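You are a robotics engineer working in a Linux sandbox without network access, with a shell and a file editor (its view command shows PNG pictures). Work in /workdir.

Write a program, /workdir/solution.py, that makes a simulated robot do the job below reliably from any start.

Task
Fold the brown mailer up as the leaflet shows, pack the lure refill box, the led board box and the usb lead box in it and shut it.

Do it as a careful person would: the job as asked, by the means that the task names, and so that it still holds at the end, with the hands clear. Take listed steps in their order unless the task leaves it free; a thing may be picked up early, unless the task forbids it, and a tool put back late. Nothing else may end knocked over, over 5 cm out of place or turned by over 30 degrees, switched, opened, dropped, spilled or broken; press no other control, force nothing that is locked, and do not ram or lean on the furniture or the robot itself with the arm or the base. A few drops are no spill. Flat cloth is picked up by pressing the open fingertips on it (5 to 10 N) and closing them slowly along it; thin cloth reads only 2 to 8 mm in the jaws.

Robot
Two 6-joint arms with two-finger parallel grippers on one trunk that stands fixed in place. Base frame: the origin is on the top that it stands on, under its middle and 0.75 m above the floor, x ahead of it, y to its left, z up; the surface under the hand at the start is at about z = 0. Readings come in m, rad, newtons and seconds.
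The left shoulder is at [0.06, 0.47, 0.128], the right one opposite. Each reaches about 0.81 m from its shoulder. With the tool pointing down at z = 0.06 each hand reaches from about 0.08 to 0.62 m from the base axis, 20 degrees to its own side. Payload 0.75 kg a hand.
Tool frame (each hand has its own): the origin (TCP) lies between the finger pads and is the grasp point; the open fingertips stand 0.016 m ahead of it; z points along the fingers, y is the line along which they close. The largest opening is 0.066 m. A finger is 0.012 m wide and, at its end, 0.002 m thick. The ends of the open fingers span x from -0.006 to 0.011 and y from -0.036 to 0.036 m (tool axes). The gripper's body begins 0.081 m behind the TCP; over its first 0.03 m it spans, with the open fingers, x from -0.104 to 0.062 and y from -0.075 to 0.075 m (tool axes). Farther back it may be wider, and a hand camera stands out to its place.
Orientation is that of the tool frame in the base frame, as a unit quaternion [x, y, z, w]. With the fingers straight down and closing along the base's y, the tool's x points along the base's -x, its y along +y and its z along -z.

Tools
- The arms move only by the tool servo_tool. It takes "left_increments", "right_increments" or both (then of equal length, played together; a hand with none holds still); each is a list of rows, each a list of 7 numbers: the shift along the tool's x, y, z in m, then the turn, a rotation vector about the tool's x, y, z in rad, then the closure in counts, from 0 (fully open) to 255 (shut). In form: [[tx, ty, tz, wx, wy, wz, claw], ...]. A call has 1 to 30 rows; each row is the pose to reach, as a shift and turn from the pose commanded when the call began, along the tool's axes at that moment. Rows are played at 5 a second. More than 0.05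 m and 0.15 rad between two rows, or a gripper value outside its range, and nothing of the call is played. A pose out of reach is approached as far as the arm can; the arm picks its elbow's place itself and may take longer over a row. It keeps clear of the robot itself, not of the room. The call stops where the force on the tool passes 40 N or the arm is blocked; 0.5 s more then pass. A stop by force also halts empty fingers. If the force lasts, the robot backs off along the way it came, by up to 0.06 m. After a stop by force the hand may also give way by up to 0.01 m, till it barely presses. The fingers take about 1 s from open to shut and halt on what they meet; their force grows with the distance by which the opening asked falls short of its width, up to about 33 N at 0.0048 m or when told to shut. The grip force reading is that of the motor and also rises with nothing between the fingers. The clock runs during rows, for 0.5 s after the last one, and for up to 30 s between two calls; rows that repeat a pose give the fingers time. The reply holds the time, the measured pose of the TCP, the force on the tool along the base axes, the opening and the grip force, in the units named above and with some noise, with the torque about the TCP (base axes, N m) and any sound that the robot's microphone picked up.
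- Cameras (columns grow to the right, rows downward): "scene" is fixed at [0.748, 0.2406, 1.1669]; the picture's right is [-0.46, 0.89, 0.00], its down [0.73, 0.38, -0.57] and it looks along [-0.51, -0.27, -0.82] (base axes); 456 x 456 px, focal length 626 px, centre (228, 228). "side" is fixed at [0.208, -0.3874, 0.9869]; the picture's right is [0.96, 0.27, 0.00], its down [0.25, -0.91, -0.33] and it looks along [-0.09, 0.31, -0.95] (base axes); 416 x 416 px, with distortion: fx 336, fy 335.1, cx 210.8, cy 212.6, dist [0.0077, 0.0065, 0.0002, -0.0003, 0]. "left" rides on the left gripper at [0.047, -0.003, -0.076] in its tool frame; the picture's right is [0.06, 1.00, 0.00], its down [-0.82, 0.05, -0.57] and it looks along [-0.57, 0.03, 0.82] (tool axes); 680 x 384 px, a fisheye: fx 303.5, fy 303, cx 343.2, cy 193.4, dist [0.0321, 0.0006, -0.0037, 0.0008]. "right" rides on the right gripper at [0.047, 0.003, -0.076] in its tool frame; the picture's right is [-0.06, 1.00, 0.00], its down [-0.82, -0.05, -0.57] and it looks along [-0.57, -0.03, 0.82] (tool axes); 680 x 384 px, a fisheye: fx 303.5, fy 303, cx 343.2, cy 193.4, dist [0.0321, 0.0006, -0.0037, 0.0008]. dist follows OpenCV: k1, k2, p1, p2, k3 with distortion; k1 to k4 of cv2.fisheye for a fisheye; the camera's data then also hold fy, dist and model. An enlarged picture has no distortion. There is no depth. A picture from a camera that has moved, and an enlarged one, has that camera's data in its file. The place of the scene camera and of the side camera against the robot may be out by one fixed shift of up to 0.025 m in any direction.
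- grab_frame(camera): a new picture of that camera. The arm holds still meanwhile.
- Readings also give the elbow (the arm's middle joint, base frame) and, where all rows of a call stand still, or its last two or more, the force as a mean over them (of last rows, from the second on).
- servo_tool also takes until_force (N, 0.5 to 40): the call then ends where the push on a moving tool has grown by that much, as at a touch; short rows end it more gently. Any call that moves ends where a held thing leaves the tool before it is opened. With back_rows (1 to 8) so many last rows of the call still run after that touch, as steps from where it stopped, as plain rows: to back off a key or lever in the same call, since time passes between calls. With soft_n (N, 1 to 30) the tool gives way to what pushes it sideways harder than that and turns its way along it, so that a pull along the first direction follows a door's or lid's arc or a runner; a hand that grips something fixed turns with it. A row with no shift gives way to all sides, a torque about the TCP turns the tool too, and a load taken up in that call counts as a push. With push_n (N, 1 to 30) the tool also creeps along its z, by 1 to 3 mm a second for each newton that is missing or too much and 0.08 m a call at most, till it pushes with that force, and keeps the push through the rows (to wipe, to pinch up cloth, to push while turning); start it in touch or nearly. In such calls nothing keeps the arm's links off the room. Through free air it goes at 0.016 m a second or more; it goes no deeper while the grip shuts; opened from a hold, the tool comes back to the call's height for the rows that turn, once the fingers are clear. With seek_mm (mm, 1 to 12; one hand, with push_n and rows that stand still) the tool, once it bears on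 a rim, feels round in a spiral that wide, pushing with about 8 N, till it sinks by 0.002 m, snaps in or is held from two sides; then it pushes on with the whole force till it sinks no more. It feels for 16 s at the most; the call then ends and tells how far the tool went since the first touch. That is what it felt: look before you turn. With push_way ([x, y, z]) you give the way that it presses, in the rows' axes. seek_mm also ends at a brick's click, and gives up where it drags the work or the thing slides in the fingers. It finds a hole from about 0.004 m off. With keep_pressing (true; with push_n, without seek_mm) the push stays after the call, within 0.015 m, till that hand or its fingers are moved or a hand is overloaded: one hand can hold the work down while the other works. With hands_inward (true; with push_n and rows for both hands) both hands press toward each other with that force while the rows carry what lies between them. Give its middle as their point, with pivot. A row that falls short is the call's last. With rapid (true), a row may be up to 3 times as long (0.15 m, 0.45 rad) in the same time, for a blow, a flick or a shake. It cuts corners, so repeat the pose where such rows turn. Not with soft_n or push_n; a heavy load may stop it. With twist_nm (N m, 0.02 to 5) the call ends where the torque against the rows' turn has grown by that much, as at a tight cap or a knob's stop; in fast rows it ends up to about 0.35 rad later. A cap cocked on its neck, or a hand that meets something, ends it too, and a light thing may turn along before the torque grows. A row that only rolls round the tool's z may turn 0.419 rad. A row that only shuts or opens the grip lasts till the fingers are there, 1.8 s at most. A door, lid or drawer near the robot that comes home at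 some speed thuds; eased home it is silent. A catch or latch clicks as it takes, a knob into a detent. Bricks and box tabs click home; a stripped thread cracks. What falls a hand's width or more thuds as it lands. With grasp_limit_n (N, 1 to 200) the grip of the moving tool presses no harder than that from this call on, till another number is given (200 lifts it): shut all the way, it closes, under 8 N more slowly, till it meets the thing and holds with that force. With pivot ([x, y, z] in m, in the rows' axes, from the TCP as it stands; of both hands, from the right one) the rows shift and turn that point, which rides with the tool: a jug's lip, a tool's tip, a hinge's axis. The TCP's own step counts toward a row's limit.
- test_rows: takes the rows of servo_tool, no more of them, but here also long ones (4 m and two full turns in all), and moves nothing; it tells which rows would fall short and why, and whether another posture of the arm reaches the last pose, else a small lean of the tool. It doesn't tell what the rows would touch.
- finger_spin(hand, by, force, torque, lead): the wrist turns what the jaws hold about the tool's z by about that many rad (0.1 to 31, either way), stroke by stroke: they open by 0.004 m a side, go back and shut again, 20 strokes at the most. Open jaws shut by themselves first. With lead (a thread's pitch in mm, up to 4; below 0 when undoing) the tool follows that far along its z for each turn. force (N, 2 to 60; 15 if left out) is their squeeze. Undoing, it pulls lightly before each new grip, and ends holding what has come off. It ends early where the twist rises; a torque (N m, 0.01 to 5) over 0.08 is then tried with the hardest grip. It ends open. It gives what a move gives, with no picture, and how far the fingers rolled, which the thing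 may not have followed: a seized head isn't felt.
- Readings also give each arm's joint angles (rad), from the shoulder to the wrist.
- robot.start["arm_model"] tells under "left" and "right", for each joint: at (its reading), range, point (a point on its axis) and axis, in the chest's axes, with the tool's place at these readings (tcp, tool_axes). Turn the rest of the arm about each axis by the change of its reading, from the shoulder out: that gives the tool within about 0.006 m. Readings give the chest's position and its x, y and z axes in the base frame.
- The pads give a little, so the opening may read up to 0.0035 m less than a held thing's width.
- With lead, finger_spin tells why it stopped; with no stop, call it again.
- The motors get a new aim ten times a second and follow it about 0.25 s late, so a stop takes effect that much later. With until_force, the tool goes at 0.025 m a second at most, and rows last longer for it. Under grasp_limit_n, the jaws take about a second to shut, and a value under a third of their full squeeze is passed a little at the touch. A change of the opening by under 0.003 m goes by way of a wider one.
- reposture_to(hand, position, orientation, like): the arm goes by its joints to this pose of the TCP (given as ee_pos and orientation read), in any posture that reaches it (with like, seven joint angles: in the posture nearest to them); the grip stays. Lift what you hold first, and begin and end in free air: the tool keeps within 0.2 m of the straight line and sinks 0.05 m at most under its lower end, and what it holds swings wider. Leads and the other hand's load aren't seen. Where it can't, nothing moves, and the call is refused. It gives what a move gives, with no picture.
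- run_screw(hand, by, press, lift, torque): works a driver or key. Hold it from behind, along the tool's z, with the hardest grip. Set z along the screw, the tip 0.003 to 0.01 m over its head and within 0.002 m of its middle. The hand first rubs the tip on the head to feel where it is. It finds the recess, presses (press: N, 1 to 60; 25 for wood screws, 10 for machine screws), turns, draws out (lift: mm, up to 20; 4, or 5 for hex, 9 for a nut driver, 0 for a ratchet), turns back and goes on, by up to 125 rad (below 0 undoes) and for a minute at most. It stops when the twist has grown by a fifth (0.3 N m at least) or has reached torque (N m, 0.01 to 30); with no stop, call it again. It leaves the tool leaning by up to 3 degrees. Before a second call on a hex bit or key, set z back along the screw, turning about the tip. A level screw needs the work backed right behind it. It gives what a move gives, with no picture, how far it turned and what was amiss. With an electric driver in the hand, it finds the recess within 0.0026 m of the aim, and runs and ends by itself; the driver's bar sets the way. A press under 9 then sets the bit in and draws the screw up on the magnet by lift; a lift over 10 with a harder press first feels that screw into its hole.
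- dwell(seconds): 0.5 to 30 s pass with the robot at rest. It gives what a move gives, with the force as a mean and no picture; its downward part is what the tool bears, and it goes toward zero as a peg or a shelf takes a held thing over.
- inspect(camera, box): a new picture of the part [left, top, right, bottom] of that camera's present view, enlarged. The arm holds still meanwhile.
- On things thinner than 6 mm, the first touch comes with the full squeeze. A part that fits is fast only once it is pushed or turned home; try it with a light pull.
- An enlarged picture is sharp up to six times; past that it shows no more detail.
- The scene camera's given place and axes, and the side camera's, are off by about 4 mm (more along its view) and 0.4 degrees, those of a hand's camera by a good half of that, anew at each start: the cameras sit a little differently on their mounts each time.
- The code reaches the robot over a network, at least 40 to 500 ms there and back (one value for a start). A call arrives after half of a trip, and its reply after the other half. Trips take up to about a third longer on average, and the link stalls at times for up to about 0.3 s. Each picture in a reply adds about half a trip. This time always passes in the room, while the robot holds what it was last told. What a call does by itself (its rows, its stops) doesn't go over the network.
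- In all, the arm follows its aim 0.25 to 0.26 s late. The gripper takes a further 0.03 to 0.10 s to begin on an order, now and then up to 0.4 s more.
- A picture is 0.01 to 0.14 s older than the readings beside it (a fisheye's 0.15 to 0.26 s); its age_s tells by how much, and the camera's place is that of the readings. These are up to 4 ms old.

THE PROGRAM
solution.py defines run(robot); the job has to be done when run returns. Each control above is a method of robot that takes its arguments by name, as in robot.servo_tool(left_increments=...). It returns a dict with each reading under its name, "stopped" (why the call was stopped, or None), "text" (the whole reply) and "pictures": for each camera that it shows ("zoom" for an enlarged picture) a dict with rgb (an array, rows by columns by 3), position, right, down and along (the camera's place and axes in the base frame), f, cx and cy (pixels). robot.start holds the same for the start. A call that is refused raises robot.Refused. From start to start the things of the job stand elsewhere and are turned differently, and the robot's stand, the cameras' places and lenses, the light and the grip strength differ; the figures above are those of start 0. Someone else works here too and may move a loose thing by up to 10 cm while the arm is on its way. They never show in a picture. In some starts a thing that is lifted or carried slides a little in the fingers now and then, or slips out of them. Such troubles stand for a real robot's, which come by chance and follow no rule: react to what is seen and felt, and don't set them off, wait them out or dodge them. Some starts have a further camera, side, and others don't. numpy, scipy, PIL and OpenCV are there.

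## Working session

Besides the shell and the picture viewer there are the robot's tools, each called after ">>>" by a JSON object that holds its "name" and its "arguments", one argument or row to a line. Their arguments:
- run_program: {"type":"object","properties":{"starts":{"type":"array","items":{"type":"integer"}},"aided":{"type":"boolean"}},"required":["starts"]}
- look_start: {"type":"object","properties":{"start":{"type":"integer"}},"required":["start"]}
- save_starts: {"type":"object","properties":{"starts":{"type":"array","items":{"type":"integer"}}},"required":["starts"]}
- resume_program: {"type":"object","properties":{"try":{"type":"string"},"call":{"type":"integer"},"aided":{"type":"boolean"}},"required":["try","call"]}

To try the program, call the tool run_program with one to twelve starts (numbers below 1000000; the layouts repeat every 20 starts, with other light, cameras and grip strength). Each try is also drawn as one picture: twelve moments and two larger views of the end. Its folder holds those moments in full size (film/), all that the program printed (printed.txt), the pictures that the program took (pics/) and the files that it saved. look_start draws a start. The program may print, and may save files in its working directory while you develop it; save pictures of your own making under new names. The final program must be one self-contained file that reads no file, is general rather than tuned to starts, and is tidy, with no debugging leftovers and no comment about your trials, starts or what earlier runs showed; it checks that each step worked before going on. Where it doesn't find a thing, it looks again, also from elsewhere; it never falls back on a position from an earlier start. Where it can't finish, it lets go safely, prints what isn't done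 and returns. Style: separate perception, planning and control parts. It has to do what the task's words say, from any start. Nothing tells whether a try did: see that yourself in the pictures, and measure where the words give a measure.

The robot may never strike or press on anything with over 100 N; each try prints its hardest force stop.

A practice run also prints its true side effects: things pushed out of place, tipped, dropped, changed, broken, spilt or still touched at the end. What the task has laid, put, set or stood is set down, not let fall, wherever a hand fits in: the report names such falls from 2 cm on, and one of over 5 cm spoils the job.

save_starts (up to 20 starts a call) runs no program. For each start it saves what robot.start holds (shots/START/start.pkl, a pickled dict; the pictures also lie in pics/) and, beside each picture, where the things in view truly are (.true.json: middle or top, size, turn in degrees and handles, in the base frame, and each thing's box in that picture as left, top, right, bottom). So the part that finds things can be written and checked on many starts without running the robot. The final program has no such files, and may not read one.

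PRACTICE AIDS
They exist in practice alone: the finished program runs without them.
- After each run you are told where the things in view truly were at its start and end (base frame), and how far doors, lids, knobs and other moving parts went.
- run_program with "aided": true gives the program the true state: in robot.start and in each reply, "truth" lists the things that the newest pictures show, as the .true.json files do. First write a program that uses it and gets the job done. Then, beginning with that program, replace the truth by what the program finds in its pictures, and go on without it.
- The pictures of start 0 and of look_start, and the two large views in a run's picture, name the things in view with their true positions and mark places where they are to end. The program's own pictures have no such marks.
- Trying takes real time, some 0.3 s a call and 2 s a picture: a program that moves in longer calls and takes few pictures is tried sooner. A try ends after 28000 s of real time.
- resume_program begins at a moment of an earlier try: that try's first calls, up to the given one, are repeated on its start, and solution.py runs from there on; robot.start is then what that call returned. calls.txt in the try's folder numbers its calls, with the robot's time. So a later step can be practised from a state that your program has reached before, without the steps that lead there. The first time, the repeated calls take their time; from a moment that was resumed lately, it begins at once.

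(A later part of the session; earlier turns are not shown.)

```bash
cd /workdir; cat src/e_planning.py; sed -n 1,300p src/e_strokes.py
```

```text
# ======================================================================================
# Planning
# ======================================================================================

NO_FORCE = np.zeros(3)
Key = namedtuple("Key", "tool opening force squeeze", defaults=(NO_FORCE, 0.0))


def dense(keys, stride, swivel):
    """The keys with more put between them, so that no step shifts or turns the tool by more than given."""
    out = [keys[0]]
    for a, b in zip(keys, keys[1:]):
        step = difference(a.tool, b.tool)
        count = int(np.ceil(max(np.linalg.norm(step[:3]) / stride, np.linalg.norm(step[3:]) / swivel,
                                np.linalg.norm(b.force - a.force) / 5, abs(b.opening - a.opening) / (5 if b.force.any() else 9), 1e-3)))
        for share in np.arange(1, count + 1) / count:
            out.append(Key(nudged(a.tool, share * step), *(u + share * (v - u) for u, v in zip(a[1:], b[1:]))))
    return out


def joint_path(waypoints, stride, swivel):
    """Joint angles along straight lines in joint space, spaced by the tool's shift and turn."""
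    out = [waypoints[0]]
    for a, b in zip(waypoints, waypoints[1:]):
        shares = np.linspace(0, 1, 41)
        T = links(a + shares[:, None] * (b - a))[0]
        shift = np.linalg.norm(np.diff(T[:, :3, 3], axis=0), axis=1)
        angle = np.arccos(np.clip((np.sum(T[1:, :3, :3] * T[:-1, :3, :3], (1, 2)) - 1) / 2, -1, 1))
        length = np.cumsum([0, *np.maximum(np.maximum(shift / stride, angle / swivel), np.abs(b - a).max() / 40 / 0.15)])
        count = max(1, int(np.ceil(length[-1])))
        out += [a + share * (b - a) for share in np.interp(np.arange(1, count + 1) / count * length[-1], length, shares)]
    return np.array(out)


def openings_along(path, first, last):
    """On a way through the air the jaws shut at once, but open only from halfway on."""
    return np.where(np.arange(len(path)) < len(path) // 2, min(first, last), last).astype(float)


def make_card_points(spacing=7.0):
    """Points that cover the blank, and the panel of each."""
    grid = np.stack(np.meshgrid(np.arange(-224, 225, spacing), np.arange(-119, 286, spacing)), -1).reshape(-1, 2)
    points, panels = [EDGES.point], [EDGES.panel]
    for index, panel in enumerate(PANELS.values()):
        inside = np.vstack([grid[panel.beyond(grid) < -2], panel.outline])
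        points.append(np.column_stack([inside, np.full(len(inside), CARD / 2)]))
        panels.append(np.full(len(inside), index))
    return np.vstack(points), np.concatenate(panels)


CARD_POINTS, CARD_PANELS = make_card_points()


def card_points(frames):
    T = np.array([frames[name] for name in NAMES])[CARD_PANELS]
    return np.einsum("nij,nj->ni", T[:, :3, :3], CARD_POINTS) + T[:, :3, 3]


def box_gap(points, half):
    excess = np.abs(points) - half
    return np.linalg.norm(np.maximum(excess, 0), axis=-1) + np.minimum(excess.max(-1), 0)


def post_gap(points, centre, radius, height):
    return np.maximum(np.linalg.norm(points[..., :2] - centre[:2], axis=-1) - radius, points[..., 2] - height)


class Room:
    """The things that stay where they are. Gaps are measured from any stack of points."""

    CELL, CORNER, CELLS = 6.0, vec(-300, -620, 3), (190, 207, 60)

    def __init__(self, blank, board, leaflet, hands):
        """The table is only trusted under the hands' first places and a little beyond what stands on it."""
        self.board, self.leaflet = board, leaflet
        corners = vec((-1, -1, 0), (-1, 1, 0), (1, 1, 0), (1, -1, 0)) / 2
        feet = [apply(blank, EDGES.point), apply(board, corners * BOARD_SIZE), apply(leaflet, corners * LEAFLET_SIZE),
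                0.93 * np.array(hands), *(shoulder + corners * 2 * BASE_RADIUS for shoulder in SHOULDERS.values())]
        self.table = Polygon(np.vstack(feet)[:, :2])
        self.table.offsets += 40

    @staticmethod
    def pole_gap(points):
        way = unit(POLE_HIGH - POLE_LOW)
        offset = points - POLE_LOW
        shaft = np.linalg.norm(offset - np.maximum(offset @ way, 0)[..., None] * way, axis=-1) - POLE_RADIUS
        return np.minimum(shaft, post_gap(points, POLE_LOW, FOOT_RADIUS, POLE_LOW[2]))

    @staticmethod
    def base_gap(points):
        points = np.concatenate([points[..., :1], np.abs(points[..., 1:2]), points[..., 2:]], -1)
        shoulder = SHOULDERS["left"]
        return np.minimum.reduce([post_gap(points, shoulder, BASE_RADIUS, 170), post_gap(points, shoulder, PLATE_RADIUS, 25),
                                  box_gap(points - (shoulder * vec(1, 1, 0) - 135 * X), vec(75, 55, 75))])

    def things_gap(self, points):
        local = apply(inverse(self.board), points)
        board = np.minimum(box_gap(local, BOARD_SIZE * vec(0.5, 0.5, 1)), box_gap(local, vec(52, 128, 30)))
        local = apply(inverse(self.leaflet), points)
        slope = (local + LEAFLET_SIZE[1] / 2 * Y) @ unit(vec(0, -LEAFLET_SIZE[2], LEAFLET_RUN))
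        return np.minimum(board, np.maximum(box_gap(local, LEAFLET_SIZE * vec(0.5, 0.5, 1)), slope) - 10)

    def gap(self, points):
        """The robot keeps some distance from itself, which counts as part of it."""
        return np.minimum(np.minimum(self.pole_gap(points), self.base_gap(points)) - 15, self.things_gap(points))

    def fields(self):
        """The gap on a grid, for a hand and for card. Card that lies flat passes under the robot's feet."""
        points = np.moveaxis(np.indices(self.CELLS, np.float32), 0, -1) * self.CELL + self.CORNER
        pole, base, things = (np.array([gap(layer) for layer in points], np.float32)
                              for gap in (self.pole_gap, self.base_gap, self.things_gap))
        for_hand = np.minimum(np.minimum(pole, base) - 15, things)
        pole[:, :, 0], base[:, :, 0] = np.inf, base[:, :, 0] + 45
        return {"hand": for_hand, "card": np.minimum(np.minimum(pole, base), things)}

    def coarse_gap(self, points, of="hand"):
        cells = np.moveaxis((points - self.CORNER) / self.CELL + 0.5, -1, 0).astype(int)
        return self.fields[of].ravel()[np.ravel_multi_index(cells, self.CELLS, mode="clip")]

    def card_gap(self, places, points):
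        """For a stack of places: how far these points of the mailer are from the fixed things."""
        points = points[np.unique(np.round(points / 22), axis=0, return_index=True)[1]]
        return np.concatenate([self.coarse_gap(points @ np.swapaxes(part[:, :3, :3], 1, 2) + part[:, None, :3, 3], "card").min(1)
                               for part in np.array_split(places, len(places) // 1000 + 1)])

    def support(self, places, spots):
        """For a stack of places: how far these spots of the mailer's plane lie within the table's rim."""
        xy = spots @ np.swapaxes(places[:, :2, :2], 1, 2) + places[:, None, :2, 3]
        return -self.table.beyond(xy).max(1)

    def arm_gap(self, chain, q, opening, coarse=False):
        """For a stack of postures: how far hand and arm are from the fixed things."""
        skin, balls = hand_skin(chain.tool(q), opening), chain.spheres(q)
        arm = np.minimum(np.minimum(self.pole_gap(balls) - 15, self.things_gap(balls)), balls[..., 2]) - ARM_RADII
        return np.minimum((self.coarse_gap if coarse else self.gap)(skin).min((-1, -2)), arm.min(-1))


class Surroundings:
    """All that one arm has to keep clear of while it travels: room, table, card and the other arm."""

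    def __init__(self, chain, room, card, other):
        self.chain, self.room, self.card, self.other = chain, room, card, other

    def gaps(self, path, opening):
        body = Body(self.chain, path, opening)
        gaps = np.minimum.reduce([self.room.arm_gap(self.chain, path, opening), body.skins[..., 2].min(1), body.gaps(self.other) - 32])
        for i, (T, opening, balls) in enumerate(zip(body.tools, body.openings, body.balls)):
            gaps[i] = min(gaps[i], hand_distances(T, opening, self.card).min(),
                          (cdist(self.card[::5], balls[6:]) - ARM_RADII[6:]).min())
        return gaps

    def passable(self, waypoints, openings, ends, clearance):
        """Whether the way keeps so far clear; near its ends it may be as tight as they are."""
        for stride in (70, 20):
            path = joint_path(waypoints, stride, stride / 200)
            travel = np.cumsum([0, *np.linalg.norm(np.diff(self.chain.tool(path)[:, :3, 3], axis=0), axis=1)])
            needed = np.minimum(ends[0] + clearance / 170 * travel, ends[1] + clearance / 170 * (travel[-1] - travel)) - 3
            if np.any(self.gaps(path, openings_along(path, *openings)) < np.minimum(needed, clearance)):
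                return False
        return True

    def route(self, start, goal, openings, clearance):
        """Waypoints in joint space from start to goal, or None."""
        ends = self.gaps(np.array([start, goal]), vec(min(openings), openings[1]))
        rng = np.random.default_rng(0)

        def drawn_off(q, up, back):
            T = self.chain.tool(q)
            return np.clip(self.chain.joints(nudged(T, vec(*(up * Z - back * T[:3, 2]), 0, 0, 0))), JOINT_LOW, JOINT_HIGH)

        def ways_out(q):
            tucked = q - vec(0, 0.45, -0.3, 0, 0, 0)
            return [[], [drawn_off(q, 60, 0)], [drawn_off(q, 30, 60)], [drawn_off(q, 150, 0)], [drawn_off(q, 90, 90)],
                    [drawn_off(q, 40, 30), np.clip(tucked, JOINT_LOW, JOINT_HIGH)]]

        options = [a + b[::-1] for a in ways_out(start) for b in ways_out(goal)]
        for _ in range(90):
            high = (start + goal) / 2 + rng.normal(0, [0.5, 0.2, 0.3, 0.4, 0.3, 0.5]) - vec(0, 0.6, 0, 0, 0, 0)
            a, b = (ways_out(q)[rng.integers(6)] for q in (start, goal))
            options.append(a + [np.clip(high, JOINT_LOW, JOINT_HIGH)] + b[::-1])
        options = [[start, *vias, goal] for vias in options]
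        for waypoints in sorted(options, key=lambda w: np.abs(np.diff(w, axis=0) * vec(2, 2, 2, 1, 1, 0.6)).max(1).sum()):
            if self.passable(waypoints, openings, ends, clearance):
                return waypoints[1:]
        return None


def viewpoints(chain, target, distances, tilts, count, rng):
    """Postures in which the hand's camera looks at the target."""
    azimuth, roll = rng.uniform(-np.pi, np.pi, (2, count))
    tilt = rad(rng.uniform(*tilts, count))
    camera = spin(2, azimuth) @ spin(1, np.pi - tilt) @ spin(2, roll)
    R = camera @ turn(Y * np.arctan2(-CAMERA_LOOKS[0], CAMERA_LOOKS[2]) * 0.75)
    eye = target - rng.uniform(*distances, (count, 1)) * camera[..., 2]
    q = chain.joints(stack_poses(R, eye - R @ CAMERA_AT))
    return q[joint_room(q) > 0.05]


# ---- Strokes: what a hand does to the mailer, laid out in the mailer's own frame ----

TUCKED = 66


class Shape:
    """The mailer folded in some way, in its own frame."""

    def __init__(self, folds, place=np.eye(4)):
        self.folds, self.place = folds, place
        self.frames = Mailer(place, folds).frames()

    def degrees(self, name):
        return float(np.degrees(self.folds[name]))

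    def but(self, changes):
        """The same with some creases at other angles, given in degrees."""
        return Shape({**self.folds, **{name: rad(angle) for name, angle in changes.items()}}, self.place)

    def rocked(self, s, degrees):
        """The same tilted so that side s goes up, with its lowest point just off the table."""
        tilt = pose(turn(-s * rad(degrees) * Y))
        return Shape(self.folds, pose(p=(5 - apply(tilt, card_points(self.frames))[:, 2].min()) * Z) @ tilt)

    def toward(self, changes, count):
        """The shapes on the way from this one to those changes."""
        return [self.but({name: (1 - share) * self.degrees(name) + share * angle for name, angle in changes.items()})
                for share in np.linspace(0, 1, count)]

    def at(self, name, reach, along, depth=0.0):
        """Points given from a panel's hinge: toward its end, along the hinge, and off its middle plane (inward)."""
        panel = PANELS[name]
        return apply(self.frames[name], panel.hinge + scaled(reach, panel.outward) + scaled(along, panel.axis) + scaled(depth, Z))

    def way(self, name, direction):
        return self.frames[name][:3, :3] @ direction

    def cloud(self):
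        """Points on the card and their panels; of what lies flat only a few, sunk out of the fingertips' way."""
        points = card_points(self.frames)
        raised = points[:, 2] > 6
        return (np.vstack([points[raised], points[~raised][::40] - 9 * Z]),
                np.append(CARD_PANELS[raised], CARD_PANELS[~raised][::40]))

    def behind(self, names, R, reach, along, opening=0.0, finger=0, gap=0.0):
        """Where a fingertip is when it just touches the first panel's outer face there, or its flank any of the panels."""
        normal, spot = self.way(names[0], Z), self.at(names[0], reach, along, -CARD / 2)
        rim = np.vstack([apply(self.frames[name], EDGES.point[EDGES.panel == NAMES.index(name)] - CARD / 2 * Z) for name in names])
        local = ((rim - spot[..., None, :]) @ R + finger_end(opening, finger)[..., None, :]).astype(np.float32)
        depth = tip_extent(R, normal)
        for normals, offsets in list(zip(PIECE_NORMALS, piece_offsets(opening)))[:len(FINGERS):2]:
            slope = (normal @ R @ normals.T).astype(np.float32).T[..., None] + 1e-9
            passes = (offsets.astype(np.float32)[:, None, None] - np.moveaxis(local @ normals.T.astype(np.float32), -1, 0)) / slope
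            enters, leaves = np.where(slope < 0, passes, -np.inf).max(0), np.where(slope > 0, passes, np.inf).min(0)
            depth = np.maximum(depth, np.where(enters < leaves, leaves, 0).max(-1))
        return spot - scaled(depth + gap, normal)


Phase = namedtuple("Phase", "leg shape opening force squeeze touching")


class Strokes:
    """Many ways to do one thing: the phases are common to all, the tool's poses differ."""

    MARGINS = vec(*[2] * len(FINGERS), *[8] * len(PALM))

    def __init__(self, touches, ways, costs, grip=(200, 200), wait=0):
        """grip limits the jaws' force as they take hold, and afterward; wait is how many seconds the crease is held."""
        self.touches, self.ways, self.costs = np.array([name in touches for name in NAMES]), ways, costs
        self.grip, self.wait = grip, wait
        self.phases, self.poses, self.verdicts = [], [], {}

    def add(self, leg, shape, R, point, opening, finger=0, force=NO_FORCE, squeeze=0.0, touching=True):
        """A phase with the end of one finger's pad (finger -1 or 1, 0 for between both) at the point."""
        self.poses.append(stack_poses(R, point - (R @ finger_end(opening, finger)[..., None])[..., 0]))
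        self.phases.append(Phase(leg, shape, opening, force, squeeze, touching))

    def tools(self):
        return np.stack(self.poses, 1)

    def openings(self):
        return vec(*(phase.opening for phase in self.phases))

    def above_table(self):
        lows = np.min([hand_lows(tools, phase.opening) for tools, phase in zip(self.poses, self.phases)], 0)
        return (lows[:, :len(FINGERS)].min(1) > -2.5) & (lows[:, len(FINGERS):].min(1) > 8)

    def clears(self, index, cloud=None):
        """Whether the hand keeps off all card but what its fingers are to touch; while it holds, off the card in the cloud."""
        for i, (tool, phase) in list(enumerate(zip(self.tools[index], self.phases)))[::-1]:
            points, panels = cloud if cloud and i >= self.holding[0] else phase.shape.cloud
            gaps = hand_distances(tool, phase.opening, points)
            if phase.touching:
                gaps[:len(FINGERS), self.touches[panels]] = np.inf
            if (gaps.min(1) < self.MARGINS).any():
                return False
        return True

    def sound(self, index):
        if index not in self.verdicts:
            self.verdicts[index] = self.above_table[index] and self.clears(index)
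        return self.verdicts[index]

    def swept(self, count=None):
        """The card in all shapes that it takes during the first so many phases."""
        clouds = [shape.cloud for shape in {id(phase.shape): phase.shape for phase in self.phases[:count]}.values()]
        points, panels = (np.concatenate(part) for part in zip(*clouds))
        kept = np.unique(np.round(points / 7) @ vec(1, 1e3, 1e6), return_index=True)[1]
        return points[kept], panels[kept]

    def holding(self):
        """The phase in which a holding hand stays while the other works."""
        return [max(i for i, phase in enumerate(self.phases) if phase.leg in ("grip", "down", "shift"))]

    def shape_after(self, leg):
        return [phase.shape for phase in self.phases if phase.leg == leg][-1]

    def keys(self, index, place, *legs):
        return [Key(place @ tool, phase.opening, place[:3, :3] @ phase.force, phase.squeeze)
                for tool, phase in zip(self.tools[index], self.phases) if phase.leg in legs]


def combinations(**options):
    """All combinations of the options, as a record array."""
    return np.rec.fromarrays([grid.ravel() for grid in np.meshgrid(*options.values())], names=list(options))


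def finger_end(opening, finger):
    return vec(TIP_X, 0, TIP) + scaled(finger * opening / 2, Y)


def leaning(outward, out, aside, flip):
    """Tools that close along `outward` and lean that way by `out` and along the crease by `aside` degrees."""
    out, aside = rad(out), rad(aside)
    up = scaled(np.cos(aside), scaled(np.cos(out), Z) + scaled(np.sin(out), outward)) + scaled(np.sin(aside), np.cross(outward, Z))
    closing = scaled(flip, scaled(np.cos(out), outward) - scaled(np.sin(out), Z))
    return np.stack([np.cross(up, closing), closing, -up], -1)


def pointing(azimuth, lean, roll):
    """Tools whose hand leans toward the azimuth; all in degrees."""
    return spin(2, rad(azimuth)) @ spin(1, rad(lean)) @ spin(2, rad(roll)) @ np.diag([-1.0, 1, -1])


def tip_extent(R, direction):
    """How far the shut fingers' end stands out from its middle in a direction."""
    return np.abs(direction @ R) @ vec(6, 2.3, 0)


def settled(degrees):
    """About where a crease comes to rest after being folded so far."""
    return max(0.62 * degrees - 8, 0)


def stand_on(strokes, shape, R, anvil, opening, height, press):
    """The phases in which the inner fingertip comes straight down on the card from a height."""
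    inner = -strokes.ways.flip
    strokes.add("hover", shape, R, anvil + height * Z, opening, inner)
    strokes.add("near", shape, R, anvil + 4 * Z, opening, inner)
    strokes.add("set", shape, R, anvil, opening, inner, press / 5)
    strokes.add("set", shape, R, anvil, opening, inner, press)


def feel_for_edge(strokes, shape, outward, R, anvil, opening, press):
    """The same for flat card: the outer fingertip slides over the table till it shoves the card's edge along."""
    ways = strokes.ways
    steep, edge = leaning(outward, 9, ways.aside, ways.flip), anvil + opening * outward - CARD * Z
    for leg, beyond, height, force in (("hover", 12, 16, 0), ("near", 12, 4, 0), ("set", 12, 0, 3), ("set", 4, 0, 3), ("set", -3, 0, 3)):
        strokes.add(leg, shape, steep, edge + beyond * outward + height * Z, opening, ways.flip, -force * Z)
    strokes.add("set", shape, R, anvil, opening, -ways.flip, press / 3)
    strokes.add("set", shape, R, anvil, opening, -ways.flip, press)


def on_card(panel, ways, reach):
    """Where a fingertip stands on the flat card, so far from a panel's hinge."""
    return panel.hinge + scaled(ways.along, panel.axis) + reach * panel.outward + scaled(CARD / 2 + 6 * np.abs(np.sin(rad(ways.aside))), Z)


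def scissors(shape, name, places, lean, grip):
    """One fingertip stands on a panel's crease while the other grips its end; then the hand rolls over.

    A flat panel is taken gently, and never gripped so hard that the inner finger would slide on the card.
    A panel that already stands steeply slides up the finger as the jaws shut, till it is pinched.
    """
    panel, start, press = PANELS[name], shape.degrees(name), -15 * Z
    length, flat, steep = panel.length, start < 6, start > 32
    seat = length - OPEN if flat else max(length * np.cos(rad(start)) - 59.5, -0.8)
    after = shape.but({name: settled(lean + (78 if steep else start))})

    def span(lead):
        return max(length * (np.cos(rad(lead)) - 0.15 * np.sin(rad(lead)) * (not flat)) - seat, 2)

    def add(leg, angle, harder=1.0):
        lead = start + (90 - start) * steep * angle / lean
        turned, rolled = shape.but({name: lead + angle}), turn(panel.axis * rad(angle)) @ R
        point = anvil + 2.3 * np.sin(rad(angle)) * Z
        strokes.add(leg, turned, rolled, point, span(lead), inner, harder * press, 12 + 6 * flat * (leg == "fold"))
        return turned, rolled, point, span(lead)

    ways = combinations(along=places, aside=(-32, -16, 0, 16, 32), flip=(-1, 1))
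    strokes = Strokes([name, panel.parent], ways, np.abs(ways.aside) / 40, grip=(6.5 if flat else grip, grip))
    R, inner = leaning(panel.outward, 2.0 * flat, ways.aside, ways.flip), -ways.flip
    anvil = on_card(panel, ways, seat - 3 * flat)
    if flat:
        feel_for_edge(strokes, shape, panel.outward, R, anvil, span(0), press)
        for angle in (0, 0, 0, 0, 1, 2):
            add("grip", angle)
        for angle in (3, 3, 6, 10, 15, 24):
            add("fold", angle, 1.4)
    else:
        stand_on(strokes, shape, R, anvil, min(span(start) + 22, 65), 14 + length * np.sin(rad(start)), press)
        add("grip", 0)
        add("fold", lean / 3)
    add("fold", lean * 2 / 3)
    turned, R, point, opening = add("fold", lean)
    strokes.add("open", turned, R, point, opening, inner, press / 3)
    strokes.add("open", turned, R, point, OPEN, inner, press / 3)
    strokes.add("leave", after, R, point + 3 * Z, OPEN, inner)
    strokes.add("leave", after, R, point + 10 * Z - (50 if steep else 25) * R[..., 2], OPEN, inner)
    return strokes


def cracks(shape, name, places, angle):
    """Like a nutcracker: one fingertip stands well inside a raised wall, the other presses the wall down toward it."""
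    panel, start, press, lean = PANELS[name], shape.degrees(name), -15 * Z, 32
    inside = min(58 - panel.length * np.cos(rad(start)), 44)
    ways = combinations(along=places, aside=(-32, -16, 0, 16, 32), flip=(-1, 1))
    strokes = Strokes([name, panel.parent], ways, np.abs(ways.aside) / 40, wait=10)
    after = shape.but({name: settled(angle) + 2})

    def span(wall, hand):
        wall, between = rad(wall), rad(wall - hand)
        at_tip = (inside * np.sin(wall) + CARD / 2) / np.sin(between)
        at_end = inside * np.cos(rad(hand)) + panel.length * (np.cos(between) - 0.14 * np.sin(between))
        return min(max(at_tip, at_end), 65)

    def add(leg, shape, hand, opening, **more):
        strokes.add(leg, shape, leaning(panel.outward, -hand, ways.aside, ways.flip), anvil, opening, -ways.flip, **more)

    anvil = on_card(panel, ways, -inside)
    stand_on(strokes, shape, leaning(panel.outward, 0, ways.aside, ways.flip), anvil, 65, 77, press)
    for wall, hand in ((max(start, 85), lean / 2), (100, lean), (125, lean), (angle, lean)):
        add("fold", shape.but({name: wall}), hand, span(wall, hand), force=press, squeeze=3.0 * (wall > 100))
    add("open", shape.but({name: 125}), lean, span(125, lean), force=press / 2)
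    add("open", after, lean, 65, force=press / 4)
    add("leave", after, 10, 65, force=press / 8)
    anvil = anvil + 75 * Z
    add("leave", after, 10, 65)
    return strokes


def pinches(shape, name, places, course, asides=range(-45, 46, 15)):
    """Pinch a panel's end and lead it through a course of legs, shapes and forces."""
    panel, depth, wide = PANELS[name], 20, 26.0
    ways = combinations(along=places, aside=asides, flip=(-1, 1))
    strokes = Strokes([name], ways, np.abs(ways.aside) / 60)
    held, reach = leaning(panel.outward, 90, ways.aside, ways.flip), panel.length - depth
    R, spot = shape.way(name, held), shape.at(name, reach, ways.along)
    strokes.add("hover", shape, R, spot - scaled(depth - 2 + 26 / np.cos(rad(ways.aside)), R[..., 2]), wide, touching=False)
    strokes.add("near", shape, R, spot, wide)
    for leg, led, force in [("grip", shape, NO_FORCE), *course]:
        R, spot = led.way(name, held), led.at(name, reach, ways.along)
        strokes.add(leg, led, R, spot, CARD, force=force, squeeze=9)
    strokes.add("open", led, R, spot, wide + 10)
    strokes.add("leave", led, R, spot - 45 * R[..., 2], wide + 10)
    return strokes


def then_press_floor(strokes, shape, push):
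    """Go on from pinches of the front wall: the hand lets go of it and presses on the floor behind it."""
    strokes.phases[-2:] = [phase._replace(leg="shift") for phase in strokes.phases[-2:]]
    R = leaning(-Y, 28, strokes.ways.aside / 6, strokes.ways.flip)
    tip = scaled(CARD + tip_extent(R, Z), Z)
    for leg, back, share in (("shift", 80, 0), ("shift", 5, 0), ("shift", 0, 0.2), ("shift", 0, 1), ("leave", 5, 0), ("leave", 80, 0)):
        strokes.add(leg, shape, R, tip - back * R[..., 2], 0, force=-share * push * Z)
    return strokes


def slip_under(strokes, shape, R, tip, aside):
    """The phases in which the shut fingers come down beside flat card, and go in under it once it is rocked up."""
    strokes.add("hover", shape, R, tip + 1.25 * aside + 20 * Z, 0, touching=False)
    strokes.add("near", shape, R, tip + aside, 0, touching=False)


def pushes(shape, crease, angle, names, spots, leans, wait=0, lifted=None):
    """Fold a crease to an angle by pushing on the first of the named panels from behind with the shut fingers.

    spots gives the fingertips' place on the panel (reach, along) for angles of the crease.
    Where the panel lies flat, lifted is the shape in which it rests on the fingers at first.
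    """
    first, name = lifted or shape, names[0]
    start, hinge = first.degrees(crease), shape.way(crease, PANELS[crease].axis)
    way, after = first.toward({crease: angle}, 8), shape.but({crease: max(settled(angle - 6), start)})
```

```bash
cd /workdir; sed -n 300,610p src/e_strokes.py
```

```text
    way, after = first.toward({crease: angle}, 8), shape.but({crease: max(settled(angle - 6), start)})
    ways = combinations(azimuth=range(0, 360, 15), lean=leans, roll=range(0, 360, 45), follow=(0, 0.25, 0.5))

    def turned(pushed):
        follow = Rotation.from_rotvec(scaled(ways.follow * rad(pushed.degrees(crease) - start), hinge)).as_matrix()
        return follow @ pointing(ways.azimuth, ways.lean, ways.roll)

    def spot(pushed):
        return [np.interp(pushed.degrees(crease), list(spots), part) for part in zip(*spots.values())]

    fingers = np.array([turned(pushed)[..., 2] for pushed in way])
    facing = np.array([z @ pushed.way(name, Z) for z, pushed in zip(fingers, way)])
    outward = np.sign(spot(first)[1]) * shape.way(name, PANELS[name].axis)
    from_side = fingers[0] @ outward < -0.45 if len(names) > 1 else True
    apt = from_side & (facing.min(0) > (-0.45 if len(names) > 1 else -0.3)) & (facing[-1] > -0.25) & (fingers.max(0)[:, 2] < -0.2)
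    ways, facing = ways[apt], facing[[0, -1]][:, apt]
    strokes = Strokes(names, ways, ways.lean / 200 + ways.follow / 4 + 0.5 * ramp(facing, 0.2, -0.45).sum(0), wait=wait)

    def tips(pushed, gap=0.0):
        return turned(pushed), pushed.behind(names, turned(pushed), *spot(pushed), gap=gap)

    def add(leg, pushed, gap=0.0, back=0.0):
        R, tip = tips(pushed, gap)
        strokes.add(leg, pushed, R, tip - back * R[..., 2], 0, touching=not gap)

    if lifted:
        slip_under(strokes, shape, *tips(lifted), 24 * outward + 28 * Y)
        add("near", lifted)
    else:
        add("hover", shape, 9, 35)
        add("near", shape, 9)
    for pushed in way[1:]:
        add("fold", pushed)
    for pushed in way[-2::-1]:
        if pushed.folds[crease] > after.folds[crease]:
            add("back", pushed)
    add("back", after, 12)
    add("leave", after, 14, 35)
    return strokes


def rolls(shape, s, lifted=None):
    """Raise a side wall and roll its inner wall in: one finger pushes the inner wall round, the other backs the outer.

    The push comes close to the inner wall's root, so that the top strip's crease gives first and the strip caps the ears.
    """
    outer, top, inner, ears = ("outer", s), ("top", s), ("inner", s), [("front ear", s), ("back ear", s)]
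    first = lifted or shape
    start, bent = first.degrees(outer), first.degrees(top) + first.degrees(inner)
    ways = combinations(along=(-24, -12, 0, 12, 24), aside=(-30, -20, -10, 0, 10, 20, 30), flip=(-1, 1))
    strokes = Strokes([outer, top, inner, *ears], ways, np.abs(ways.aside) / 50 + np.abs(ways.along) / 100)

    def tips(raised, rolled, lean, reach, gap=0.0):
        strip = np.interp(rolled, (bent, max(bent + 1, 102)), (first.degrees(top), 90))
        now = shape.but({outer: raised, top: strip, inner: rolled - strip, **dict.fromkeys(ears if raised > 80 else (), 90)})
        R = leaning(s * X, lean, ways.aside, ways.flip)
        tip, outward = now.behind([inner], R, reach, ways.along, gap=gap), now.way(inner, s * X)
        return now, R, tip + scaled(np.maximum(tip_extent(R, Z) + 4 - tip[:, 2], 0) / max(outward[2], 0.3), outward)

    def add(leg, raised, rolled, lean, reach, opening=None, gap=0.0, back=0.0):
        now, R, tip = tips(raised, rolled, lean, reach, gap)
        if opening is None:
            opening = min((OUTER_X + 2.5 - np.median(s * tip[:, 0])) / np.cos(rad(lean)), OPEN)
        strokes.add(leg, now, R, tip - back * R[..., 2], opening, -ways.flip, touching=not gap)
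        return now, R

    reach = np.interp(start + bent, (35, 70), (42, 34))
    if lifted:
        slip_under(strokes, shape, *tips(start, bent, 46, reach)[1:], 32 * s * X)
        add("near", start, bent, 46, reach, 0)
    else:
        add("hover", start, bent, 46, reach, 0, gap=4, back=30)
        add("near", start, bent, 46, reach, 0, gap=4)
    for raised, opening in zip(np.linspace(start, 90, 6)[1:], (0, 0, 15, 40, 55)):
        add("fold", raised, bent + 6, 48 - raised / 12, 40 - raised / 5.5, opening)
    for rolled, opening in zip(np.linspace(bent + 6, max(bent + 12, 98), 4)[1:], (55, 50, None)):
        add("fold", 90, rolled, 42 - rolled / 12, 24, opening)
    add("fold", 90, 112, 24, 28)
    add("finish", 90, 130, 15, 36)
    add("finish", 90, 148, 6, 42)
    done, R = add("finish", 90, 165, 0, 44)
    done = done.but({top: 90, inner: 90})
    middle = done.at(outer, 21, ways.along, (TOP_X - INNER_X) / -2)
    strokes.add("finish", done, R, middle, 10, squeeze=10)
    strokes.add("open", done, R, middle, 30)
    strokes.add("open", done, R, middle + 14 * s * X + 6 * Z, OPEN)
    strokes.add("leave", done, R, middle + 14 * s * X + 62 * Z, OPEN)
    return strokes


def presses(shape, xs, ys, push=16.0, leans=(0, 16, 32, 46), turns=range(0, 360, 45), level=CARD):
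    """Hold the mailer by pressing the shut fingers on card that lies flat, or on top of a side wall."""
    ways = combinations(x=xs, y=ys, azimuth=range(0, 360, 30), lean=leans, roll=turns)
    ways = ways[(ways.lean > 0) | (ways.azimuth == 0)]
    strokes = Strokes([(part, s) for part in ("outer", "top", "inner") for s in SIDES] * (level > CARD), ways, ways.lean / 80)
    R = pointing(ways.azimuth, ways.lean, ways.roll)
    tip = np.column_stack([ways.x, ways.y, level + tip_extent(R, Z)])
    strokes.add("hover", shape, R, tip + 12 * Z - 25 * R[..., 2], 0)
    strokes.add("near", shape, R, tip + 5 * Z, 0)
    strokes.add("set", shape, R, tip, 0, force=-push / 5 * Z)
    strokes.add("grip", shape, R, tip, 0, force=-push * Z)
    strokes.add("leave", shape, R, tip + 5 * Z, 0)
    strokes.add("leave", shape, R, tip + 12 * Z - 25 * R[..., 2], 0)
    return strokes


def backstops(shape):
    """Keep the mailer from sliding back by standing both open fingertips against its back wall."""
    ways = combinations(x=(-30, 0, 30), lean=(44, 50, 56), flip=(-1, 1))
    strokes = Strokes(["back"], ways, np.abs(ways.x) / 100)
    R = leaning(X, 0, -ways.lean, ways.flip)
    tips = shape.at("back", 45, ways.x, -CARD / 2) + scaled(tip_extent(R, Y), Y)
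    for leg, gap, back in (("hover", 10, 30), ("near", 6, 0), ("grip", -1.5, 0), ("leave", 10, 30)):
        strokes.add(leg, shape, R, tips + gap * Y - back * R[..., 2], OPEN)
    return strokes


def clasps(shape, s, angle):
    """Fold a wing onto the lid: one finger pushes it round, the other goes behind the lid, and the jaws close on both."""
    wing, reach, along = ("wing", s), 40, -s * (LID_Y + 50)
    start, rest = shape.degrees(wing), settled(angle) + 4
    ways = combinations(aside=(0, 15, 30, 45), swing=(0, 14, 28), flip=(-1, 1))
    strokes = Strokes([wing, "lid"], ways, np.abs(ways.aside - 20) / 80 + ways.swing / 60, wait=10)

    def add(leg, folded, gap=0.0, back=0.0):
        now, out = shape.but({wing: folded}), np.interp(folded, (0, 120, 160), (112, 96, 88))
        R = shape.way("lid", leaning(s * X, out + ways.swing * ramp(folded, 90, 0), -s * ways.aside, ways.flip))
        tip = now.behind([wing], R, reach, along, gap=gap) if folded < 125 else now.at(wing, reach, along, -CARD / 2)
        height = reach * np.sin(rad(folded)) + CARD
        opening = ramp(folded, 25, 60) * (height + 12 * ramp(folded, 125, 95) + gap)
        strokes.add(leg, now, R, tip - back * R[..., 2], opening, -ways.flip, squeeze=1.5 * (folded > 125), touching=not gap)

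    add("hover", start, 9, 40)
    add("near", start, 9)
    for folded in (15, 30, 45, 60, 80, 100, 120, 140):
        if folded > start + 5:
            add("fold", folded)
    add("fold", angle)
    for folded in (140, 120):
        add("back", folded)
    add("back", rest, 8)
    add("leave", rest, 10, 40)
    return strokes


def lid_angle(shape):
    """How far the lid has come down from upright, in degrees."""
    return shape.degrees("back") + shape.degrees("lid") - 90


def closes(shape, extra):
    """Bring the lid down by its tuck flap, with one fingertip leading the flap in behind the front wall.

    The other fingertip then takes over on the lid and presses it home.
    """
    ways = combinations(along=(-30, 0, 30), aside=(-30, -15, 0, 15, 30), flip=(-1, 1))
    strokes = Strokes(["tuck", "lid", "front"], ways, np.abs(ways.aside) / 50 + np.abs(ways.along) / 100, wait=20)
    first, bent = lid_angle(shape), shape.degrees("tuck")

    def add(leg, name, lid, tuck, lean, push=0.0, gap=0.0):
        now = shape.but({"lid": lid + 90 - shape.degrees("back"), "tuck": tuck})
        R, normal = leaning(-Y, lean, ways.aside, ways.flip), now.way(name, Z)
        reach, finger = (36, ways.flip) if name == "tuck" else (62, -ways.flip)
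        tip = now.at(name, reach, ways.along, -CARD / 2) - scaled(6 * np.abs(normal @ R)[:, 0], normal)
        strokes.add(leg, now, R, tip + gap * Z, 60, finger, push * normal)

    if first < TUCKED:
        add("hover", "tuck", first, bent, 0, gap=45)
        add("near", "tuck", first, bent, 0, gap=9)
        for lid, tuck, lean in ((first + 10, bent + 20, 0), (25, 90, 0), (38, 106 + extra, 5), (50, 116 + extra, 12),
                                (60, 119 + extra, 20), (67, 115 + extra, 24)):
            add("fold", "tuck", max(lid, min(first + 8, 52)), max(tuck, bent + 20), lean, 4)
        add("fold", "lid", 68, 104, 10, 2)
    else:
        add("hover", "lid", first, bent, -8, gap=35)
        add("near", "lid", first, bent, -8, gap=6)
    for lid, lean, push in ((76, 0, 4), (84, -8, 6), (91, -8, 9 + extra / 2)):
        if lid > first:
            add("fold", "lid", lid, 92, lean, push)
    add("open", "lid", 90, 90, -8, gap=4)
    add("leave", "lid", 90, 90, -8, gap=50)
    return strokes


GRASPS = combinations(aside=range(14, 39, 3), flip=(-1, 1))


def picks(parcel, grasps):
    """Lift a small box by its long sides; laid out in that box's frame."""
    strokes = Strokes([], grasps, np.abs(grasps.aside - 20) / 20 + (grasps.flip < 0), grip=(15, 15))
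    R, tips = leaning(X, 0, grasps.aside, grasps.flip), 5 * Z
    for leg, back, ahead in (("hover", 85, 32), ("near", 28, 0), ("set", 0, 0)):
        strokes.add(leg, None, R, tips + R @ vec(ahead, 0, -back), OPEN)
    for leg, back in (("grip", 0), ("leave", 85)):
        strokes.add(leg, None, R, tips - back * R[..., 2], parcel.size[0], squeeze=OPEN)
    return strokes


def stows(shape, parcel, level, grasps):
    """Set a small box down in the middle of the mailer, which is filled up to a level. The lid may give way a little."""
    strokes = Strokes([], grasps, np.zeros(len(grasps)))
    R, tips = leaning(X, 0, grasps.aside, grasps.flip), vec(0, 6, level + 5)
    shape, above = shape.but({"lid": 83 - shape.degrees("back")}), WALL + 28 - level
    for leg, height in (("hover", above), ("near", 10), ("set", -1.5)):
        strokes.add(leg, shape, R, tips + height * Z, parcel.size[0], squeeze=OPEN)
    for leg, height in (("open", 0), ("leave", above)):
        strokes.add(leg, shape, R, tips + height * Z, OPEN)
    return strokes


# ---- Which arm plays which stroke, and where the mailer has to stand for it ----

class Choice(namedtuple("Choice", "cost side strokes index joints")):
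    def keys(self, place, *legs):
        return self.strokes.keys(self.index, place, *legs)


Plan = namedtuple("Plan", "cost work hold")


def comfort(q):
    """The cost of playing each row of postures; infinite where the arm cannot."""
    room = joint_room(q).min(-1)
    smooth = np.abs(np.diff(q, axis=-2)).max((-1, -2), initial=0) < 1.3
    cramped = ramp(q[..., 2].max(-1), 2.2, 2.6)
    return np.where((room > 0) & smooth, 2 * ramp(room, 0.45, 0) ** 2 + ramp(q[..., 4].min(-1), 0.8, 0.2) + 1.5 * cramped, np.inf)


class Step:
    """The strokes that would do one step, and the holds of which the other hand has to take one."""

    def __init__(self, strokes, holds=None, sides=tuple(SHOULDERS)):
        self.strokes, self.holds, self.sides = strokes, holds, sides
        self.held = len(list(itertools.takewhile(lambda phase: phase.leg != "finish", strokes.phases)))
        self.swept = strokes.swept()
        first = strokes.phases[0].shape.frames
        moves = [any(np.abs(phase.shape.frames[name] - first[name]).max() > 0.01 for phase in strokes.phases) for name in NAMES]
        self.moving = self.swept[0][np.array(moves)[self.swept[1]] & (self.swept[0][:, 2] > 0)]
        if holds and any(phase.leg == "rock" for phase in holds.phases):
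            points = holds.shape_after("rock").cloud[0]
            self.moving = np.vstack([self.moving, points[points[:, 2] > 0]])
        self.hold_clears = functools.cache(lambda index: holds.above_table[index] and holds.clears(index, self.swept))

    @staticmethod
    def playable(strokes, chain, place):
        indices = np.flatnonzero(strokes.above_table)
        q = chain.joints(place @ strokes.tools[indices])
        costs = comfort(q) + strokes.costs[indices]
        for i in np.argsort(costs)[:np.isfinite(costs).sum()]:
            yield Choice(costs[i], chain.side, strokes, indices[i], q[i])

    def room_left(self, room, places):
        """How far the moving card stays from the fixed things, and the fingertips from the table's rim."""
        tips = self.strokes.tools[0] @ vec(0, 0, TIP, 1)
        spots = np.vstack([PANELS["floor"].outline, tips[tips[:, 2] < 12, :2]])
        return np.minimum(room.card_gap(places, self.moving), room.support(places, spots) + 20)

    def choose(self, chains, room, place, margin=0):
        """The best stroke and arm for it with the mailer at this place, and a hold that keeps out of its way."""
        def free(choice):
            return room.arm_gap(chains[choice.side], choice.joints, choice.strokes.openings, coarse=True).min() > 10 + margin

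        if self.room_left(room, place[None])[0] < -3:
            return None
        options = heapq.merge(*(self.playable(self.strokes, chains[side], place) for side in self.sides), key=lambda c: c.cost)
        grips, best = {}, None
        for work in itertools.islice((c for c in options if self.strokes.sound(c.index) and free(c)), 10):
            if self.holds is None:
                return Plan(work.cost, work, None)
            if best and work.cost > best.work.cost + 0.3:
                break
            other = OTHER[work.side]
            if other not in grips:
                grips[other] = (c for c in self.playable(self.holds, chains[other], place) if self.hold_clears(c.index) and free(c))
            grips[other], holds = itertools.tee(grips[other])
            body = Body(chains[work.side], work.joints[:self.held], self.strokes.openings[:self.held])
            for hold in itertools.islice(holds, 120):
                if best and work.cost + hold.cost > best.cost:
                    break
                if body.gaps(Body(chains[other], hold.joints[self.holds.holding], self.holds.openings[self.holds.holding])).min() > 26 + margin:
                    best = Plan(work.cost + hold.cost, work, hold)
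        return best

    def promise(self, chains, places):
        """For many places at once, about what the step would cost there if only the arms' reach counted."""
        def least(strokes, good, phases):
            if strokes is None:
                return dict.fromkeys(chains, 0)
            order = np.random.default_rng(0).permutation(np.flatnonzero(strokes.above_table))
            picked = list(itertools.islice(filter(good, order), 30))
            tools = strokes.tools[picked][:, phases]
            return {side: np.concatenate([
                (comfort(chain.joints(part[:, None, None] @ tools)[..., None, :]).max(-1) + strokes.costs[picked]).min(-1, initial=np.inf)
                for part in np.array_split(places, len(places) // 200 + 1)]) for side, chain in chains.items()}

        last = max(i for i, phase in enumerate(self.strokes.phases) if phase.leg in ("fold", "finish", "set"))
        works, holds = least(self.strokes, self.strokes.sound, [1, (1 + last) // 2, last]), least(self.holds, self.hold_clears, [2])
        return np.min([works[side] + holds[OTHER[side]] for side in self.sides], 0)


class Stowing(Step):
    """A step for the arm that has to fetch a box first, for which it needs room beside the mailer."""

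    def __init__(self, strokes, side, source):
        super().__init__(strokes, sides=[side])
        self.source = source

    def room_left(self, room, places):
        spots = (np.linalg.inv(places) @ self.source)[:, :2, 3]
        needed = np.where(self.swept[0][::5, 2] > WALL + 10, 150, 75)
        return (cdist(spots, self.swept[0][::5, :2]) - needed).min(1)
```

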